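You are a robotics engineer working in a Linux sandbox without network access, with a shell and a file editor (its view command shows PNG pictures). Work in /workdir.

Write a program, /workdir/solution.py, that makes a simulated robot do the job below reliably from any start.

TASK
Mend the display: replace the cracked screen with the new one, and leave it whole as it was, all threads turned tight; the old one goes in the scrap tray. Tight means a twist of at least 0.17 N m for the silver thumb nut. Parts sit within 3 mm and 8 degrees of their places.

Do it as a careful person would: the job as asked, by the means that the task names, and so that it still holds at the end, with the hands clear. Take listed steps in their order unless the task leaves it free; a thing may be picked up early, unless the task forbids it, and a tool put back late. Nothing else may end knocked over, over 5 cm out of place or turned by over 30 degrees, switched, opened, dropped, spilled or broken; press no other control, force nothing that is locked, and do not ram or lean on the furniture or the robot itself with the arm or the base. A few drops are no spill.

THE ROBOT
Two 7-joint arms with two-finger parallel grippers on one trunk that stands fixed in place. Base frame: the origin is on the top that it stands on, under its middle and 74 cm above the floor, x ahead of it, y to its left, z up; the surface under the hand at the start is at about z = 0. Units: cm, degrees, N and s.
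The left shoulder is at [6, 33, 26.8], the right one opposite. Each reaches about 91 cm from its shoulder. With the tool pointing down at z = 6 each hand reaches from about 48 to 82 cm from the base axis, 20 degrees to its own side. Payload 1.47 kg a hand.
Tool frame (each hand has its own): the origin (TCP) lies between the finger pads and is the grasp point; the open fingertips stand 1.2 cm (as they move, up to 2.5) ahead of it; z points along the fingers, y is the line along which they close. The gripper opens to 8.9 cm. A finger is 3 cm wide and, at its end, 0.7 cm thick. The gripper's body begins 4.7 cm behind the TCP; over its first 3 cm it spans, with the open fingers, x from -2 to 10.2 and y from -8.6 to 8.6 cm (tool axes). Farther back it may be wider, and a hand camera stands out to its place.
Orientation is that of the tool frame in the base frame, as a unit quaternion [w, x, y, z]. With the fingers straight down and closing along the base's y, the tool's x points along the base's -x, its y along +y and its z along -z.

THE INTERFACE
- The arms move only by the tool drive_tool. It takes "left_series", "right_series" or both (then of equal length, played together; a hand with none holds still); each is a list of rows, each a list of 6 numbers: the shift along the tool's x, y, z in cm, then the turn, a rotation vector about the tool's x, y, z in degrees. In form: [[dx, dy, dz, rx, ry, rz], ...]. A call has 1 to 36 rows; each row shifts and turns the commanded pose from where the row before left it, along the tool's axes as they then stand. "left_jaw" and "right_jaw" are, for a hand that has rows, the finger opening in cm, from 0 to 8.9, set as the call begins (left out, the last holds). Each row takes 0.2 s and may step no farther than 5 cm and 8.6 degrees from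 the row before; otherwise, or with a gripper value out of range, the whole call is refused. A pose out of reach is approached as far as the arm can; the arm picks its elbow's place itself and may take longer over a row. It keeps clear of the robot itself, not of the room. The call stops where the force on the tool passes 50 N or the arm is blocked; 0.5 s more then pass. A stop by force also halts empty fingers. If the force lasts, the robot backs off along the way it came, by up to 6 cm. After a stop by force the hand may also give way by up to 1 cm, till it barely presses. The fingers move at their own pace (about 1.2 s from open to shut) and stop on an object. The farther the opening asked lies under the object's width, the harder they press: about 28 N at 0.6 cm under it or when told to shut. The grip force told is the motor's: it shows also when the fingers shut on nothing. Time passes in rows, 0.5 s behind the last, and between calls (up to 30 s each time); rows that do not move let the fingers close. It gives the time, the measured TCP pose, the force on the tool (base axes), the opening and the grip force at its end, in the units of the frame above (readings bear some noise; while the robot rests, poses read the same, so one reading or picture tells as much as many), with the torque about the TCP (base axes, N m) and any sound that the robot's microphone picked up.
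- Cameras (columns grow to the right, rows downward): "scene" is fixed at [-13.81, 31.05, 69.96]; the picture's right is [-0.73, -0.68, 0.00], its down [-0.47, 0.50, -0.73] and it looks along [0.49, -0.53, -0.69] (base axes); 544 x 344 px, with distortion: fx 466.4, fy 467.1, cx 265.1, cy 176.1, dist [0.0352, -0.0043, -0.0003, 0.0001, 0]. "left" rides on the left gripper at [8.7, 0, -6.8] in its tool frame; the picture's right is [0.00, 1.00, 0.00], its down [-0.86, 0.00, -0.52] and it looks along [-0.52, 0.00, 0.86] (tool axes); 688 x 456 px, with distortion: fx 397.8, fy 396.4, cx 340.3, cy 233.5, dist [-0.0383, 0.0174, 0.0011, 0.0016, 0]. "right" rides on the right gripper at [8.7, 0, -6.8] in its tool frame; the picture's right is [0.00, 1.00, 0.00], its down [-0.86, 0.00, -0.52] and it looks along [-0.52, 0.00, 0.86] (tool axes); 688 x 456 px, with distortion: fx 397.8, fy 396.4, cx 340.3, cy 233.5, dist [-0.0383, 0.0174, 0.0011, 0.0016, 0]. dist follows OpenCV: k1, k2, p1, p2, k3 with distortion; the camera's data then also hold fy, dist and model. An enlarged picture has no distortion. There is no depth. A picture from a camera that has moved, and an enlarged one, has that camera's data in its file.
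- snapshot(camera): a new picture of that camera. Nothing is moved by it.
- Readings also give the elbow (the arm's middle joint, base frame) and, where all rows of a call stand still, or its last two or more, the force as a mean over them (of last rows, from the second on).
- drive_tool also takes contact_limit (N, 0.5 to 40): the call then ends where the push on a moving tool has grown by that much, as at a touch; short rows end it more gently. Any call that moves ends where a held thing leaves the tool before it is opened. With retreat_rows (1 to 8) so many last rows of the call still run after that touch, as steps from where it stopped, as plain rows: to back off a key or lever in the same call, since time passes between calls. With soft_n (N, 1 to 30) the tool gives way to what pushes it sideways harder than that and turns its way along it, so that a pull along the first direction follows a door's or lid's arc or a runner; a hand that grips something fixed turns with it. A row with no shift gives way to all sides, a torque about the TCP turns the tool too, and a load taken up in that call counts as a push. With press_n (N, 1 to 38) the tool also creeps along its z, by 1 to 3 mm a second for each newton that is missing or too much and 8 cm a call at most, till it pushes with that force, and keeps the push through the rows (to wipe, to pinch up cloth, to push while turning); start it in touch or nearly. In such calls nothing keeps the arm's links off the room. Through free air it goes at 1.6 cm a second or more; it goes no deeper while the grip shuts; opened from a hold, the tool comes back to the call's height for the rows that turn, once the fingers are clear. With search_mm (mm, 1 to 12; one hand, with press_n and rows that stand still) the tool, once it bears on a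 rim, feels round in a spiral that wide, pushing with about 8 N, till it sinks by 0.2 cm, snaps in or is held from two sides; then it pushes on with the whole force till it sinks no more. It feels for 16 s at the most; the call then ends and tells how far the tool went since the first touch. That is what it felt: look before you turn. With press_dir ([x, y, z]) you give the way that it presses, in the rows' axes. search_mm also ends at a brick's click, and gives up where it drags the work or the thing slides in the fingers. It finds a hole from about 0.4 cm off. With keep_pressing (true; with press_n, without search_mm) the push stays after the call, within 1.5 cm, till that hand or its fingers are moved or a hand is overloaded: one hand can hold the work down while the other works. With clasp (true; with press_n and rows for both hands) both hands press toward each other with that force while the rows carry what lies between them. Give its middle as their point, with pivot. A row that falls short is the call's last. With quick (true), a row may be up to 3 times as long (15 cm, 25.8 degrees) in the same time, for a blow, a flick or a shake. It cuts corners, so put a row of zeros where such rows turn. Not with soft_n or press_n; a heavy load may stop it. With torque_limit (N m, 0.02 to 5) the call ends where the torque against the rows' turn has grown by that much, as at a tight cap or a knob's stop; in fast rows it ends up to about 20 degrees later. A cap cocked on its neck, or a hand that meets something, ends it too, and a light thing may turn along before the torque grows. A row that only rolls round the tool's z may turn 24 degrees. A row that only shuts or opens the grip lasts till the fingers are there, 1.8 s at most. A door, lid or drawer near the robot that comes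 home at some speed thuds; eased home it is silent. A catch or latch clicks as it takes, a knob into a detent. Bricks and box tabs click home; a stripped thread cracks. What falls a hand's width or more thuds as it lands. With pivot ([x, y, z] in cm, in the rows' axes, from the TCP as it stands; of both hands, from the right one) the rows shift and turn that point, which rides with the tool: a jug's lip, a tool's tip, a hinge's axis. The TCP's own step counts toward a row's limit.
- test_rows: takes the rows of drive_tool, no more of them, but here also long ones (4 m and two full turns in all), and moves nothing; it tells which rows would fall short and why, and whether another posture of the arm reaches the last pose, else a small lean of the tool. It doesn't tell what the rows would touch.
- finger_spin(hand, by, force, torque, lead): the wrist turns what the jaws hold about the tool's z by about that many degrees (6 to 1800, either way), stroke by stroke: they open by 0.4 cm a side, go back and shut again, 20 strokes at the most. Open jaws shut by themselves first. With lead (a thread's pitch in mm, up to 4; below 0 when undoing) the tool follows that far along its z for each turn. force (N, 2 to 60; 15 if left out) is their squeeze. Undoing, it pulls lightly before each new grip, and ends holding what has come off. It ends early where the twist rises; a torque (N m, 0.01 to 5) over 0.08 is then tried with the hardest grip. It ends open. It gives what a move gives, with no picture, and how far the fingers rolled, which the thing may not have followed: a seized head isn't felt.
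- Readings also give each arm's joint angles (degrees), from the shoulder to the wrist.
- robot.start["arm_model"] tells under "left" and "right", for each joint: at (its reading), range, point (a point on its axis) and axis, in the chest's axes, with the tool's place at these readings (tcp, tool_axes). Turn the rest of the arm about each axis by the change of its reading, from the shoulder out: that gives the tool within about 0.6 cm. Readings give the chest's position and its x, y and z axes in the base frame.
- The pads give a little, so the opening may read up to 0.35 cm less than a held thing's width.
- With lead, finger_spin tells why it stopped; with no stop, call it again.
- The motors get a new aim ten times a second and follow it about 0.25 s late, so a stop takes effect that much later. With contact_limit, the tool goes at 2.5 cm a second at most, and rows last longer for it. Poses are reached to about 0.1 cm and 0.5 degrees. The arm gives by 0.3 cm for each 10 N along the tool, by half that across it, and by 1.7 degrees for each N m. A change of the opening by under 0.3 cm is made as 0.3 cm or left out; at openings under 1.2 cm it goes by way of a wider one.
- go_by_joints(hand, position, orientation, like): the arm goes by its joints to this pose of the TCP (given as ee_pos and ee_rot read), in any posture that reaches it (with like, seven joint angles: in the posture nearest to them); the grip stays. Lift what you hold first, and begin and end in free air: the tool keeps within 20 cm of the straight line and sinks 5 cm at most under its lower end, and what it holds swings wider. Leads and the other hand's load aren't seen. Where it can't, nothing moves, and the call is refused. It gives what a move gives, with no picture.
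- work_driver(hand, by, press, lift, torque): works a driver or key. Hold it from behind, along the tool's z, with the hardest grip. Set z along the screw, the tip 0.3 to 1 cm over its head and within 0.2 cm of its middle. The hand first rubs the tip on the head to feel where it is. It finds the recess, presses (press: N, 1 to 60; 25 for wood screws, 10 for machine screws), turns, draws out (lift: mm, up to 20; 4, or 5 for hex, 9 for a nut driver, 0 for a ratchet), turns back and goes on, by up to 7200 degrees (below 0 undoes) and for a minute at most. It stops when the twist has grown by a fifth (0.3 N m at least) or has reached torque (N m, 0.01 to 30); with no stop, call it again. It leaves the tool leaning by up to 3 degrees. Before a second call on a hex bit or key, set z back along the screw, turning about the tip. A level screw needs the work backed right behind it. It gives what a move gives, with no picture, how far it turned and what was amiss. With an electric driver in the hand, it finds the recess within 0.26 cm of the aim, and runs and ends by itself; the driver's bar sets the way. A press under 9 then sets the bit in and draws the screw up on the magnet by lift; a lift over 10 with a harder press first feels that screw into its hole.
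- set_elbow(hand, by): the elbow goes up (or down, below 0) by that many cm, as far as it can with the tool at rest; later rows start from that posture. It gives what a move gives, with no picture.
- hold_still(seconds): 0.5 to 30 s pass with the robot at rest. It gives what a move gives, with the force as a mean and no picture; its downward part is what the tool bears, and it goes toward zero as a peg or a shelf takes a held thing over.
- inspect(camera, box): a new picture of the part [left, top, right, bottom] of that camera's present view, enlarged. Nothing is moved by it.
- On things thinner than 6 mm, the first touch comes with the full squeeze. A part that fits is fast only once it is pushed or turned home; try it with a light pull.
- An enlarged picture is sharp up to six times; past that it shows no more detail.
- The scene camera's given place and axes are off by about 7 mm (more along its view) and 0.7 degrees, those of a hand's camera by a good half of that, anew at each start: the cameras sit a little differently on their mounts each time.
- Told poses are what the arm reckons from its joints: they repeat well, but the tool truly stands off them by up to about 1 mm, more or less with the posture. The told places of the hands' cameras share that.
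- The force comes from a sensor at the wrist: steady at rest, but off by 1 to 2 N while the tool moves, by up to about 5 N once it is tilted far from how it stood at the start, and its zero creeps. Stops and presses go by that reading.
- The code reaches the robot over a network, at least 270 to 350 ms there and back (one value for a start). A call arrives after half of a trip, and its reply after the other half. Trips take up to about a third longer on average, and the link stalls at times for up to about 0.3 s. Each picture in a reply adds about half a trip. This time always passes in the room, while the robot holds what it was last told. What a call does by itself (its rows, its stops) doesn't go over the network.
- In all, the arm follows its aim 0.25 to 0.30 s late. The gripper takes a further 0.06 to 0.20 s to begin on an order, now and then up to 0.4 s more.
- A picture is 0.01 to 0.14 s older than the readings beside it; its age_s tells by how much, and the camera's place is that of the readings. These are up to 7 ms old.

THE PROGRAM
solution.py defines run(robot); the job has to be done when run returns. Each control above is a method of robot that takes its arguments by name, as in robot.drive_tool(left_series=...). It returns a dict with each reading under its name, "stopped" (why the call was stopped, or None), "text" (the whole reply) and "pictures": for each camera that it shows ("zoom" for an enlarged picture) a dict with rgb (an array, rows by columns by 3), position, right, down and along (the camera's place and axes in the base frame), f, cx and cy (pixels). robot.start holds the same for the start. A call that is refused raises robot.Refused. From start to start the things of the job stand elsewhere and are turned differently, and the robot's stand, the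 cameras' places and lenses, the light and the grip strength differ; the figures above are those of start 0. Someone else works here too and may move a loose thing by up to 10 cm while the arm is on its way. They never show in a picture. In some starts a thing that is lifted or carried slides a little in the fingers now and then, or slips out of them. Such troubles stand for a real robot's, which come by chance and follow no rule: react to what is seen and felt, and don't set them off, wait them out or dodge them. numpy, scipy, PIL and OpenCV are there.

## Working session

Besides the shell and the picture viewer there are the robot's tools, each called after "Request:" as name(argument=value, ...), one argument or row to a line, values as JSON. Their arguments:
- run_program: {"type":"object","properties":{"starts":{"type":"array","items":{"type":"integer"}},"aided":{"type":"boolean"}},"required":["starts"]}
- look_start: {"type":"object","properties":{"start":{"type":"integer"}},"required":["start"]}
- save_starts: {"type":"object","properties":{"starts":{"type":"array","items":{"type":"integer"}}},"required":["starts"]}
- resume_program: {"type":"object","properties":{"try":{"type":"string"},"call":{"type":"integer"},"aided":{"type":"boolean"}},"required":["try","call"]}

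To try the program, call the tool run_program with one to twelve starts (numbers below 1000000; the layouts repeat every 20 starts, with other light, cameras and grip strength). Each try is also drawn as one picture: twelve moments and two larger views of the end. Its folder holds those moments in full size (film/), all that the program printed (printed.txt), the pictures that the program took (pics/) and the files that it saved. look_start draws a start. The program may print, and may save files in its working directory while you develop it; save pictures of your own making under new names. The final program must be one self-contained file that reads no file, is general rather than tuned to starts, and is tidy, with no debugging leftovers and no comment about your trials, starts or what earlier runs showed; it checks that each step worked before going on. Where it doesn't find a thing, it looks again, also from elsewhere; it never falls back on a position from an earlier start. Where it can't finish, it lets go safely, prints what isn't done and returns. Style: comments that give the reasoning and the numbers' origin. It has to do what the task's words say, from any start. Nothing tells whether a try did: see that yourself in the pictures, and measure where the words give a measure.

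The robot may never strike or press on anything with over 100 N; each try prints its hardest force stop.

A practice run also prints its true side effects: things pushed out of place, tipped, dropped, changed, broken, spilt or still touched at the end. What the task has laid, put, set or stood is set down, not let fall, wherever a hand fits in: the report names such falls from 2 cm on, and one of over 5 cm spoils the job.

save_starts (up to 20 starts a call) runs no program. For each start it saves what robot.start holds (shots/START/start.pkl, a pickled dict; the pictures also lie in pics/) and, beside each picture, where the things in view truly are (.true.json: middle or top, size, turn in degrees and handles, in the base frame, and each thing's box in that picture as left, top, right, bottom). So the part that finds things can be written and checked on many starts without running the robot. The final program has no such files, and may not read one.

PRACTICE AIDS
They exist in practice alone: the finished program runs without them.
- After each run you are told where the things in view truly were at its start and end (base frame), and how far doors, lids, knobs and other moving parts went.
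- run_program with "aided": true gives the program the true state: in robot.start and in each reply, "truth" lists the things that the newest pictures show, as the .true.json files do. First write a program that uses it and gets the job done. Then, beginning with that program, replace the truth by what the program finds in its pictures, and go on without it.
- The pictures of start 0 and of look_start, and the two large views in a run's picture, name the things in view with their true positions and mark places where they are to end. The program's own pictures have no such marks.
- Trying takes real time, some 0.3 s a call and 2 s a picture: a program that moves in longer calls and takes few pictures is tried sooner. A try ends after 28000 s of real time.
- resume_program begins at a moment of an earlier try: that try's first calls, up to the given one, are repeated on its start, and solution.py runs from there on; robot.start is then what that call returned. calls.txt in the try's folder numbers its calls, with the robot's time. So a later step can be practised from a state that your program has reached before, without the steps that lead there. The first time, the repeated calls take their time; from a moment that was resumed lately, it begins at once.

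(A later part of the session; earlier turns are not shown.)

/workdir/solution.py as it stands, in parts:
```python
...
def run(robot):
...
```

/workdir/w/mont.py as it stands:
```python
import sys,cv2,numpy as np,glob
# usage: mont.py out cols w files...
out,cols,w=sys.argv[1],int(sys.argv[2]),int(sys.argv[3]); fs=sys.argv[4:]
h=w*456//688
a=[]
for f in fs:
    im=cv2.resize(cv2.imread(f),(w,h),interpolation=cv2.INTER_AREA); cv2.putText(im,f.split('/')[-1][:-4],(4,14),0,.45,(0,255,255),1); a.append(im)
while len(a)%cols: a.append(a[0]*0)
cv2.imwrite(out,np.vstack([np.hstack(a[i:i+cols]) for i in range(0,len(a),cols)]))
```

Request:
run_program(
  starts=[300,312,313,314,316,317,318,319,302,305,308,310],
)

```text
start 300: the program ran to its end; ended at 817 s after 393 calls; force stops 0; side effects: none; picture: runs/080_start300/film.png
truly, at the start (base frame, cm): new screen middle [25.5, 5.5, 1.6], turned -87.0 degrees; clear cover window middle [28.0, -14.0, 3.2], turned -90.0 degrees; black front bezel middle [28.0, -14.0, 3.8], turned -90.0 degrees; silver thumb nut middle [28.0, -8.4, 4.9], turned -90.0 degrees; silver thumb nut middle [28.0, -19.6, 4.9], turned -90.0 degrees; cracked screen middle [28.0, -14.0, 2.6], turned -90.0 degrees; scrap tray top [31.5, -34.0, 0.4], turned -90.0 degrees; display leaflet middle [59.6, -19.3, 13.3], turned -95.0 degrees; scrap tray middle [31.5, -34.0, 1.1], turned -90.0 degrees; panel back case middle [28.0, -14.0, 2.9], turned -90.0 degrees; black stop cap middle [41.5, 22.5, 0.9], turned -90.0 degrees; yellow die spring middle [35.5, 22.5, 1.9], turned -90.0 degrees; pilot punch middle [28.9, 20.6, 1.8], turned -90.0 degrees
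truly, at the end (base frame, cm): new screen middle [28.0, -14.0, 2.6], turned -91.0 degrees; clear cover window middle [28.0, -14.0, 3.2], turned -91.0 degrees; black front bezel middle [28.0, -14.0, 3.8], turned -91.0 degrees; silver thumb nut middle [28.1, -8.4, 4.9], turned -10.0 degrees; silver thumb nut middle [28.0, -19.6, 4.9], turned -10.0 degrees; cracked screen middle [31.7, -33.0, 0.8], turned 0.0 degrees; scrap tray top [31.5, -34.0, 0.4], turned -90.0 degrees; display leaflet middle [59.6, -19.3, 13.3], turned -95.0 degrees; panel back case middle [28.0, -14.0, 2.9], turned -91.0 degrees; scrap tray middle [31.5, -34.0, 1.1], turned -90.0 degrees
cracked screen: it slipped out of the fingers; trying again
first nut: tight at 0.28 N m
second nut: tight at 0.30 N m
The display is mended.

start 312: the program ran to its end; ended at 840 s after 396 calls; force stops 0; side effects: none; picture: runs/080_start312/film.png
truly, at the start (base frame, cm): new screen middle [20.5, 5.5, 1.6], turned -87.0 degrees; clear cover window middle [23.0, -14.0, 3.2], turned -90.0 degrees; black front bezel middle [23.0, -14.0, 3.8], turned -90.0 degrees; silver thumb nut middle [23.0, -8.4, 4.9], turned -90.0 degrees; silver thumb nut middle [23.0, -19.6, 4.9], turned -90.0 degrees; cracked screen middle [23.0, -14.0, 2.6], turned -90.0 degrees; scrap tray top [26.5, -34.0, 0.4], turned -90.0 degrees; scrap tray middle [26.5, -34.0, 1.1], turned -90.0 degrees; display leaflet middle [55.0, -20.7, 13.3], turned -90.0 degrees; panel back case middle [23.0, -14.0, 2.9], turned -90.0 degrees; black stop cap middle [36.5, 22.5, 0.9], turned -90.0 degrees; yellow die spring middle [30.5, 22.5, 1.9], turned -90.0 degrees; pilot punch middle [23.9, 20.6, 1.8], turned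 -90.0 degrees; square punch middle [23.9, 24.6, 1.8], turned -90.0 degrees
truly, at the end (base frame, cm): new screen middle [22.9, -14.0, 2.6], turned -90.0 degrees; clear cover window middle [22.9, -14.0, 3.2], turned -90.0 degrees; black front bezel middle [22.9, -14.0, 3.8], turned -90.0 degrees; silver thumb nut middle [23.0, -8.4, 4.9], turned -9.0 degrees; silver thumb nut middle [22.9, -19.6, 4.9], turned -11.0 degrees; cracked screen middle [26.6, -34.0, 0.8], turned 0.0 degrees; scrap tray top [26.5, -34.0, 0.4], turned -90.0 degrees; display leaflet middle [55.0, -20.7, 13.3], turned -90.0 degrees; panel back case middle [23.0, -14.0, 2.9], turned -90.0 degrees; scrap tray middle [26.5, -34.0, 1.1], turned -90.0 degrees
cracked screen: it slipped out of the fingers; trying again
first nut: tight at 0.30 N m
second nut: tight at 0.31 N m
The display is mended.

start 313: the program ran to its end; ended at 722 s after 338 calls; force stops 0; side effects: none; picture: runs/080_start313/film.png
truly, at the start (base frame, cm): new screen middle [20.5, 5.5, 1.6], turned -87.0 degrees; clear cover window middle [23.0, -14.0, 3.2], turned -90.0 degrees; black front bezel middle [23.0, -14.0, 3.8], turned -90.0 degrees; silver thumb nut middle [23.0, -8.4, 4.9], turned -90.0 degrees; silver thumb nut middle [23.0, -19.6, 4.9], turned -90.0 degrees; cracked screen middle [23.0, -14.0, 2.6], turned -90.0 degrees; scrap tray top [26.5, -34.0, 0.4], turned -90.0 degrees; display leaflet middle [50.8, -4.5, 13.3], turned -97.0 degrees; scrap tray middle [26.5, -34.0, 1.1], turned -90.0 degrees; panel back case middle [23.0, -14.0, 2.9], turned -90.0 degrees; black stop cap middle [36.5, 22.5, 0.9], turned -90.0 degrees; yellow die spring middle [30.5, 22.5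, 1.9], turned -90.0 degrees; pilot punch middle [23.9, 20.6, 1.8], turned -90.0 degrees; square punch middle [23.9, 24.6, 1.8], turned -90.0 degrees; window punch middle [23.9, 29.2, 1.8], turned -90.0 degrees
truly, at the end (base frame, cm): new screen middle [22.9, -14.1, 2.6], turned -90.0 degrees; clear cover window middle [22.9, -14.1, 3.2], turned -90.0 degrees; black front bezel middle [22.9, -14.0, 3.8], turned -90.0 degrees; silver thumb nut middle [22.9, -8.4, 4.9], turned -60.0 degrees; silver thumb nut middle [22.9, -19.6, 4.9], turned -6.0 degrees; cracked screen middle [26.4, -34.2, 0.8], turned 0.0 degrees; scrap tray top [26.5, -34.0, 0.4], turned -90.0 degrees; display leaflet middle [50.8, -4.5, 13.3], turned -97.0 degrees; panel back case middle [22.9, -14.0, 2.9], turned -90.0 degrees; scrap tray middle [26.5, -34.0, 1.1], turned -90.0 degrees
first nut: tight at 0.30 N m
second nut: tight at 0.27 N m
The display is mended.

start 314: the program ran to its end; ended at 699 s after 333 calls; force stops 0; side effects: none; picture: runs/080_start314/film.png
truly, at the start (base frame, cm): new screen middle [20.5, 5.5, 1.6], turned -87.0 degrees; clear cover window middle [23.0, -14.0, 3.2], turned -90.0 degrees; black front bezel middle [23.0, -14.0, 3.8], turned -90.0 degrees; silver thumb nut middle [23.0, -8.4, 4.9], turned -90.0 degrees; silver thumb nut middle [23.0, -19.6, 4.9], turned -90.0 degrees; cracked screen middle [23.0, -14.0, 2.6], turned -90.0 degrees; scrap tray top [26.5, -34.0, 0.4], turned -90.0 degrees; display leaflet middle [52.0, -9.6, 13.3], turned -82.0 degrees; scrap tray middle [26.5, -34.0, 1.1], turned -90.0 degrees; panel back case middle [23.0, -14.0, 2.9], turned -90.0 degrees
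truly, at the end (base frame, cm): new screen middle [22.9, -14.0, 2.6], turned -91.0 degrees; clear cover window middle [23.0, -13.9, 3.2], turned -91.0 degrees; black front bezel middle [22.9, -13.9, 3.8], turned -91.0 degrees; silver thumb nut middle [23.1, -8.4, 4.9], turned -12.0 degrees; silver thumb nut middle [23.0, -19.6, 4.9], turned -12.0 degrees; cracked screen middle [26.6, -34.0, 0.8], turned 0.0 degrees; scrap tray top [26.5, -34.0, 0.4], turned -90.0 degrees; display leaflet middle [52.0, -9.6, 13.3], turned -82.0 degrees; panel back case middle [23.0, -14.0, 2.9], turned -91.0 degrees; scrap tray middle [26.5, -34.0, 1.1], turned -90.0 degrees
first nut: tight at 0.32 N m
second nut: tight at 0.29 N m
The display is mended.

start 316: the program ran to its end; ended at 677 s after 329 calls; force stops 0; side effects: none; picture: runs/080_start316/film.png
truly, at the start (base frame, cm): new screen middle [20.5, 5.5, 1.6], turned -87.0 degrees; clear cover window middle [23.0, -14.0, 3.2], turned -90.0 degrees; black front bezel middle [23.0, -14.0, 3.8], turned -90.0 degrees; silver thumb nut middle [23.0, -8.4, 4.9], turned -90.0 degrees; silver thumb nut middle [23.0, -19.6, 4.9], turned -90.0 degrees; cracked screen middle [23.0, -14.0, 2.6], turned -90.0 degrees; scrap tray top [26.5, -34.0, 0.4], turned -90.0 degrees; display leaflet middle [52.3, -17.4, 13.3], turned -82.0 degrees; scrap tray middle [26.5, -34.0, 1.1], turned -90.0 degrees; panel back case middle [23.0, -14.0, 2.9], turned -90.0 degrees; black stop cap middle [36.5, 29.0, 0.9], turned -90.0 degrees
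truly, at the end (base frame, cm): new screen middle [23.1, -13.9, 2.6], turned -90.0 degrees; clear cover window middle [23.1, -13.9, 3.2], turned -90.0 degrees; black front bezel middle [23.1, -14.0, 3.8], turned -90.0 degrees; silver thumb nut middle [23.1, -8.4, 4.9], turned -4.0 degrees; silver thumb nut middle [23.0, -19.6, 4.9], turned -9.0 degrees; cracked screen middle [26.8, -34.0, 0.8], turned 0.0 degrees; scrap tray top [26.5, -34.0, 0.4], turned -90.0 degrees; display leaflet middle [52.3, -17.4, 13.3], turned -82.0 degrees; panel back case middle [23.0, -14.0, 2.9], turned -90.0 degrees; scrap tray middle [26.5, -34.0, 1.1], turned -90.0 degrees
first nut: tight at 0.28 N m
second nut: tight at 0.27 N m
The display is mended.

start 317: the program ran to its end; ended at 742 s after 337 calls; force stops 0; side effects: none; picture: runs/080_start317/film.png
truly, at the start (base frame, cm): new screen middle [20.5, 5.5, 1.6], turned -87.0 degrees; clear cover window middle [23.0, -14.0, 3.2], turned -90.0 degrees; black front bezel middle [23.0, -14.0, 3.8], turned -90.0 degrees; silver thumb nut middle [23.0, -8.4, 4.9], turned -90.0 degrees; silver thumb nut middle [23.0, -19.6, 4.9], turned -90.0 degrees; cracked screen middle [23.0, -14.0, 2.6], turned -90.0 degrees; scrap tray top [26.5, -34.0, 0.4], turned -90.0 degrees; display leaflet middle [49.4, -23.3, 13.3], turned -95.0 degrees; scrap tray middle [26.5, -34.0, 1.1], turned -90.0 degrees; panel back case middle [23.0, -14.0, 2.9], turned -90.0 degrees; black stop cap middle [36.5, 22.5, 0.9], turned -90.0 degrees; yellow die spring middle [30.5, 22.5, 1.9], turned -90.0 degrees; black stop cap middle [36.5, 29.0, 0.9], turned -90.0 degrees
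truly, at the end (base frame, cm): new screen middle [23.0, -14.0, 2.6], turned -91.0 degrees; clear cover window middle [23.0, -14.0, 3.2], turned -90.0 degrees; black front bezel middle [22.9, -14.0, 3.8], turned -90.0 degrees; silver thumb nut middle [23.1, -8.4, 4.9], turned -9.0 degrees; silver thumb nut middle [23.0, -19.6, 4.9], turned -9.0 degrees; cracked screen middle [26.5, -34.0, 0.8], turned 0.0 degrees; scrap tray top [26.5, -34.0, 0.4], turned -90.0 degrees; display leaflet middle [49.4, -23.3, 13.3], turned -95.0 degrees; panel back case middle [23.0, -14.0, 2.9], turned -90.0 degrees; scrap tray middle [26.5, -34.0, 1.1], turned -90.0 degrees
first nut: tight at 0.33 N m
second nut: tight at 0.31 N m
The display is mended.

start 318: the program ran to its end; ended at 691 s after 333 calls; force stops 0; side effects: none; picture: runs/080_start318/film.png
truly, at the start (base frame, cm): new screen middle [20.5, 5.5, 1.6], turned -87.0 degrees; clear cover window middle [23.0, -14.0, 3.2], turned -90.0 degrees; black front bezel middle [23.0, -14.0, 3.8], turned -90.0 degrees; silver thumb nut middle [23.0, -8.4, 4.9], turned -90.0 degrees; silver thumb nut middle [23.0, -19.6, 4.9], turned -90.0 degrees; cracked screen middle [23.0, -14.0, 2.6], turned -90.0 degrees; scrap tray top [26.5, -34.0, 0.4], turned -90.0 degrees; display leaflet middle [50.1, -3.9, 13.3], turned -89.0 degrees; scrap tray middle [26.5, -34.0, 1.1], turned -90.0 degrees; panel back case middle [23.0, -14.0, 2.9], turned -90.0 degrees
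truly, at the end (base frame, cm): new screen middle [22.9, -13.9, 2.6], turned -91.0 degrees; clear cover window middle [22.9, -14.0, 3.2], turned -91.0 degrees; black front bezel middle [23.0, -14.0, 3.8], turned -91.0 degrees; silver thumb nut middle [23.1, -8.4, 4.9], turned -9.0 degrees; silver thumb nut middle [23.0, -19.6, 4.9], turned -9.0 degrees; cracked screen middle [26.5, -33.9, 0.8], turned 0.0 degrees; scrap tray top [26.5, -34.0, 0.4], turned -90.0 degrees; display leaflet middle [50.1, -3.9, 13.3], turned -89.0 degrees; panel back case middle [23.0, -14.0, 2.9], turned -91.0 degrees; scrap tray middle [26.5, -34.0, 1.1], turned -90.0 degrees
first nut: tight at 0.27 N m
second nut: tight at 0.29 N m
The display is mended.

start 319: the program ran to its end; ended at 686 s after 333 calls; force stops 0; side effects: none; picture: runs/080_start319/film.png
truly, at the start (base frame, cm): new screen middle [20.5, 5.5, 1.6], turned -87.0 degrees; clear cover window middle [23.0, -14.0, 3.2], turned -90.0 degrees; black front bezel middle [23.0, -14.0, 3.8], turned -90.0 degrees; silver thumb nut middle [23.0, -8.4, 4.9], turned -90.0 degrees; silver thumb nut middle [23.0, -19.6, 4.9], turned -90.0 degrees; cracked screen middle [23.0, -14.0, 2.6], turned -90.0 degrees; scrap tray top [26.5, -34.0, 0.4], turned -90.0 degrees; scrap tray middle [26.5, -34.0, 1.1], turned -90.0 degrees; display leaflet middle [53.8, -24.3, 13.3], turned -97.0 degrees; panel back case middle [23.0, -14.0, 2.9], turned -90.0 degrees; black stop cap middle [36.5, 22.5, 0.9], turned -90.0 degrees; yellow die spring middle [30.5, 22.5, 1.9], turned -90.0 degrees
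truly, at the end (base frame, cm): new screen middle [23.1, -13.9, 2.6], turned -90.0 degrees; clear cover window middle [23.1, -14.0, 3.2], turned -90.0 degrees; black front bezel middle [23.1, -14.0, 3.8], turned -91.0 degrees; silver thumb nut middle [23.1, -8.4, 4.9], turned -9.0 degrees; silver thumb nut middle [23.0, -19.6, 4.9], turned -10.0 degrees; cracked screen middle [26.9, -34.1, 0.8], turned 0.0 degrees; scrap tray top [26.5, -34.0, 0.4], turned -90.0 degrees; display leaflet middle [53.8, -24.3, 13.3], turned -97.0 degrees; panel back case middle [23.0, -14.0, 2.9], turned -90.0 degrees; scrap tray middle [26.5, -34.0, 1.1], turned -90.0 degrees
first nut: tight at 0.30 N m
second nut: tight at 0.27 N m
The display is mended.

start 302: the program ran to its end; ended at 752 s after 372 calls; force stops 0; side effects: none; picture: runs/080_start302/film.png
truly, at the start (base frame, cm): new screen middle [25.5, 0.5, 1.6], turned -87.0 degrees; clear cover window middle [28.0, -19.0, 3.2], turned -90.0 degrees; black front bezel middle [28.0, -19.0, 3.8], turned -90.0 degrees; silver thumb nut middle [28.0, -13.4, 4.9], turned -90.0 degrees; silver thumb nut middle [28.0, -24.6, 4.9], turned -90.0 degrees; cracked screen middle [28.0, -19.0, 2.6], turned -90.0 degrees; scrap tray top [31.5, -39.0, 0.4], turned -90.0 degrees; display leaflet middle [56.4, -24.4, 13.3], turned -87.0 degrees; scrap tray middle [31.5, -39.0, 1.1], turned -90.0 degrees; panel back case middle [28.0, -19.0, 2.9], turned -90.0 degrees; black stop cap middle [41.5, 17.5, 0.9], turned -90.0 degrees; yellow die spring middle [35.5, 17.5, 1.9], turned -90.0 degrees; pilot punch middle [28.9, 15.6, 1.8], turned -90.0 degrees; square punch middle [28.9, 19.6, 1.8], turned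 -90.0 degrees; black stop cap middle [41.5, 24.0, 0.9], turned -90.0 degrees; yellow die spring middle [35.5, 24.0, 1.9], turned -90.0 degrees
truly, at the end (base frame, cm): new screen middle [27.9, -18.9, 2.6], turned -91.0 degrees; clear cover window middle [28.0, -18.9, 3.2], turned -91.0 degrees; black front bezel middle [28.0, -19.0, 3.8], turned -91.0 degrees; silver thumb nut middle [28.1, -13.4, 4.9], turned -9.0 degrees; silver thumb nut middle [27.9, -24.6, 4.9], turned -7.0 degrees; cracked screen middle [31.6, -38.8, 0.8], turned 0.0 degrees; scrap tray top [31.5, -39.0, 0.4], turned -90.0 degrees; display leaflet middle [56.4, -24.4, 13.3], turned -87.0 degrees; panel back case middle [28.0, -19.0, 2.9], turned -91.0 degrees; scrap tray middle [31.5, -39.0, 1.1], turned -90.0 degrees; pilot punch middle [28.9, 15.6, 1.8], turned -90.0 degrees; yellow die spring middle [35.5, 17.5, 1.9], turned -90.0 degrees
first nut: tight at 0.27 N m
second nut: tight at 0.28 N m
The display is mended.

start 305: the program ran to its end; ended at 744 s after 362 calls; force stops 0; side effects: none; picture: runs/080_start305/film.png
truly, at the start (base frame, cm): new screen middle [25.5, -4.5, 1.6], turned -87.0 degrees; clear cover window middle [28.0, -24.0, 3.2], turned -90.0 degrees; black front bezel middle [28.0, -24.0, 3.8], turned -90.0 degrees; silver thumb nut middle [28.0, -18.4, 4.9], turned -90.0 degrees; silver thumb nut middle [28.0, -29.6, 4.9], turned -90.0 degrees; cracked screen middle [28.0, -24.0, 2.6], turned -90.0 degrees; scrap tray top [31.5, -44.0, 0.4], turned -90.0 degrees; display leaflet middle [58.6, -11.9, 13.3], turned -81.0 degrees; scrap tray middle [31.5, -44.0, 1.1], turned -90.0 degrees; panel back case middle [28.0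, -24.0, 2.9], turned -90.0 degrees; pilot punch middle [28.9, 10.6, 1.8], turned -90.0 degrees; yellow die spring middle [35.5, 12.5, 1.9], turned -90.0 degrees; black stop cap middle [41.5, 12.5, 0.9], turned -90.0 degrees; square punch middle [28.9, 14.6, 1.8], turned -90.0 degrees; steel dowel middle [23.9, 12.6, 2.0], turned -90.0 degrees; yellow die spring middle [35.5, 19.0, 1.9], turned -90.0 degrees
truly, at the end (base frame, cm): new screen middle [28.1, -24.0, 2.6], turned -90.0 degrees; clear cover window middle [28.1, -24.0, 3.2], turned -91.0 degrees; black front bezel middle [28.1, -24.0, 3.8], turned -91.0 degrees; silver thumb nut middle [28.1, -18.4, 4.9], turned -6.0 degrees; silver thumb nut middle [27.9, -29.6, 4.9], turned -9.0 degrees; cracked screen middle [31.9, -43.9, 0.8], turned 1.0 degrees; scrap tray top [31.5, -44.0, 0.4], turned -90.0 degrees; display leaflet middle [58.6, -11.9, 13.3], turned -81.0 degrees; panel back case middle [28.0, -24.0, 2.9], turned -91.0 degrees; pilot punch middle [28.9, 10.6, 1.8], turned -90.0 degrees; yellow die spring middle [35.5, 12.5, 1.9], turned -90.0 degrees; black stop cap middle [41.5, 12.5, 0.9], turned -90.0 degrees; square punch middle [28.9, 14.6, 1.8], turned -90.0 degrees; steel dowel middle [23.9, 12.6, 2.0], turned -90.0 degrees; scrap tray middle [31.5, -44.0, 1.1], turned -90.0 degrees
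first nut: tight at 0.32 N m
second nut: tight at 0.27 N m
The display is mended.

start 308: the program ran to its end; ended at 773 s after 387 calls; force stops 0; side effects: none; picture: runs/080_start308/film.png
truly, at the start (base frame, cm): new screen middle [20.5, -4.5, 1.6], turned -87.0 degrees; clear cover window middle [23.0, -24.0, 3.2], turned -90.0 degrees; black front bezel middle [23.0, -24.0, 3.8], turned -90.0 degrees; silver thumb nut middle [23.0, -18.4, 4.9], turned -90.0 degrees; silver thumb nut middle [23.0, -29.6, 4.9], turned -90.0 degrees; cracked screen middle [23.0, -24.0, 2.6], turned -90.0 degrees; scrap tray top [26.5, -44.0, 0.4], turned -90.0 degrees; display leaflet middle [48.5, -12.4, 13.3], turned -93.0 degrees; scrap tray middle [26.5, -44.0, 1.1], turned -90.0 degrees; black stop cap middle [36.5, 12.5, 0.9], turned -90.0 degrees; yellow die spring middle [30.5, 12.5, 1.9], turned -90.0 degrees; pilot punch middle [23.9, 10.6, 1.8], turned -90.0 degrees; square punch middle [23.9, 14.6, 1.8], turned -90.0 degrees; black stop cap middle [36.5, 19.0, 0.9], turned -90.0 degrees; yellow die spring middle [30.5, 19.0, 1.9], turned -90.0 degrees; steel dowel middle [18.9, 12.6, 2.0], turned -90.0 degrees
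truly, at the end (base frame, cm): new screen middle [23.0, -23.9, 2.6], turned -91.0 degrees; clear cover window middle [23.1, -23.9, 3.2], turned -91.0 degrees; black front bezel middle [23.0, -23.9, 3.8], turned -91.0 degrees; silver thumb nut middle [23.1, -18.4, 4.9], turned -9.0 degrees; silver thumb nut middle [22.9, -29.6, 4.9], turned -145.0 degrees; cracked screen middle [26.5, -43.8, 0.8], turned 0.0 degrees; scrap tray top [26.5, -44.0, 0.4], turned -90.0 degrees; display leaflet middle [48.5, -12.4, 13.3], turned -93.0 degrees; panel back case middle [23.0, -24.0, 2.9], turned -91.0 degrees; yellow die spring middle [30.5, 12.5, 1.9], turned -90.0 degrees; black stop cap middle [36.5, 12.5, 0.9], turned -90.0 degrees; pilot punch middle [23.9, 10.6, 1.8], turned -90.0 degrees; square punch middle [23.9, 14.6, 1.8], turned -90.0 degrees
first nut: tight at 0.29 N m
second nut: tight at 0.30 N m
The display is mended.

start 310: the program ran to its end; ended at 780 s after 374 calls; force stops 0; side effects: none; picture: runs/080_start310/film.png
truly, at the start (base frame, cm): new screen middle [20.5, 0.5, 1.6], turned -87.0 degrees; clear cover window middle [23.0, -19.0, 3.2], turned -90.0 degrees; black front bezel middle [23.0, -19.0, 3.8], turned -90.0 degrees; silver thumb nut middle [23.0, -13.4, 4.9], turned -90.0 degrees; silver thumb nut middle [23.0, -24.6, 4.9], turned -90.0 degrees; cracked screen middle [23.0, -19.0, 2.6], turned -90.0 degrees; scrap tray top [26.5, -39.0, 0.4], turned -90.0 degrees; scrap tray middle [26.5, -39.0, 1.1], turned -90.0 degrees; display leaflet middle [55.6, -18.2, 13.3], turned -90.0 degrees; panel back case middle [23.0, -19.0, 2.9], turned -90.0 degrees; black stop cap middle [36.5, 17.5, 0.9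], turned -90.0 degrees; yellow die spring middle [30.5, 17.5, 1.9], turned -90.0 degrees; black stop cap middle [36.5, 24.0, 0.9], turned -90.0 degrees; yellow die spring middle [30.5, 24.0, 1.9], turned -90.0 degrees
truly, at the end (base frame, cm): new screen middle [23.0, -18.9, 2.6], turned -91.0 degrees; clear cover window middle [23.0, -19.0, 3.2], turned -91.0 degrees; black front bezel middle [23.0, -19.0, 3.8], turned -91.0 degrees; silver thumb nut middle [23.1, -13.4, 4.9], turned -9.0 degrees; silver thumb nut middle [23.0, -24.6, 4.9], turned -9.0 degrees; cracked screen middle [26.5, -38.7, 0.8], turned 0.0 degrees; scrap tray top [26.5, -39.0, 0.4], turned -90.0 degrees; display leaflet middle [55.6, -18.2, 13.3], turned -90.0 degrees; panel back case middle [23.0, -19.0, 2.9], turned -91.0 degrees; scrap tray middle [26.5, -39.0, 1.1], turned -90.0 degrees; yellow die spring middle [30.5, 17.5, 1.9], turned -90.0 degrees; black stop cap middle [36.5, 17.5, 0.9], turned -90.0 degrees; pilot punch middle [23.9, 15.6, 1.8], turned -90.0 degrees
first nut: tight at 0.30 N m
second nut: tight at 0.30 N m
The display is mended.
```

```bash
cd /workdir/runs; python - <<'EOF'
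import glob, os, subprocess
fs=[]
for d in sorted(glob.glob('080_start*')):
    f=sorted(glob.glob(d+'/pics/*_left.png'), key=lambda f:int(os.path.basename(f).split('_')[0]))[-1]; fs.append(os.path.abspath(f))
subprocess.run(['python','/workdir/w/mont.py','/tmp/m.png','4','400',*fs])
EOF
cmp ../solution.py 080_start300/solution.py && cmp ../solution.py 078_start201/solution.py && echo "final file = tested file"; cat 078_*/printed.txt 080_*/printed.txt | sed 's/.*nut: tight/tight/' | sort | uniq -c
```

```text
final file = tested file
     24 The display is mended.
      3 cracked screen: it slipped out of the fingers; trying again
     14 tight at 0.27 N m
     10 tight at 0.28 N m
      4 tight at 0.29 N m
     11 tight at 0.30 N m
      3 tight at 0.31 N m
      3 tight at 0.32 N m
      1 tight at 0.33 N m
      1 tight at 0.34 N m
      1 tight at 0.36 N m
      1 window: it slipped out of the fingers; trying again
```

View /tmp/m.png

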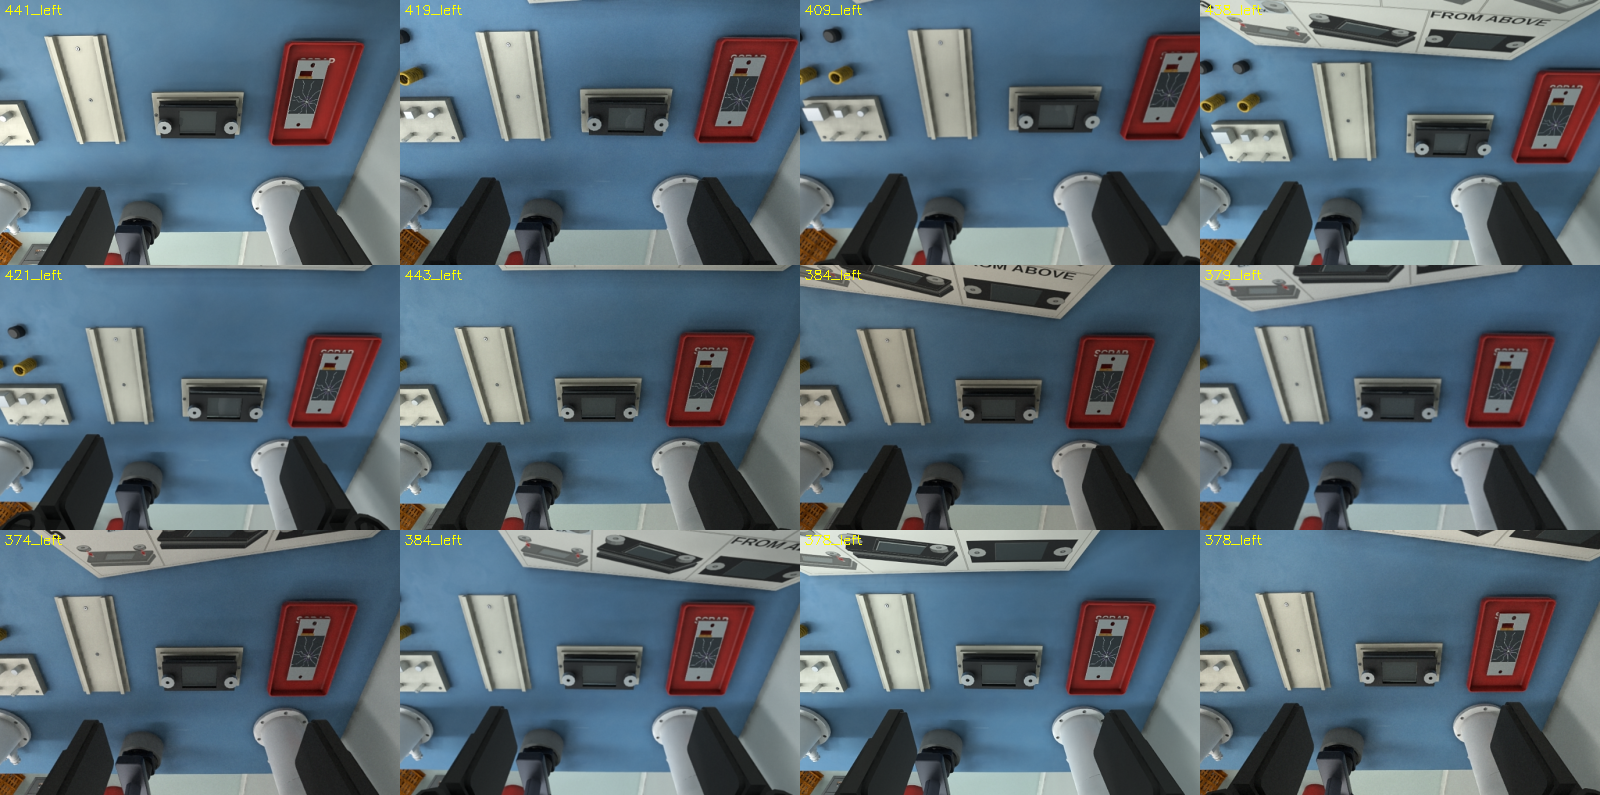

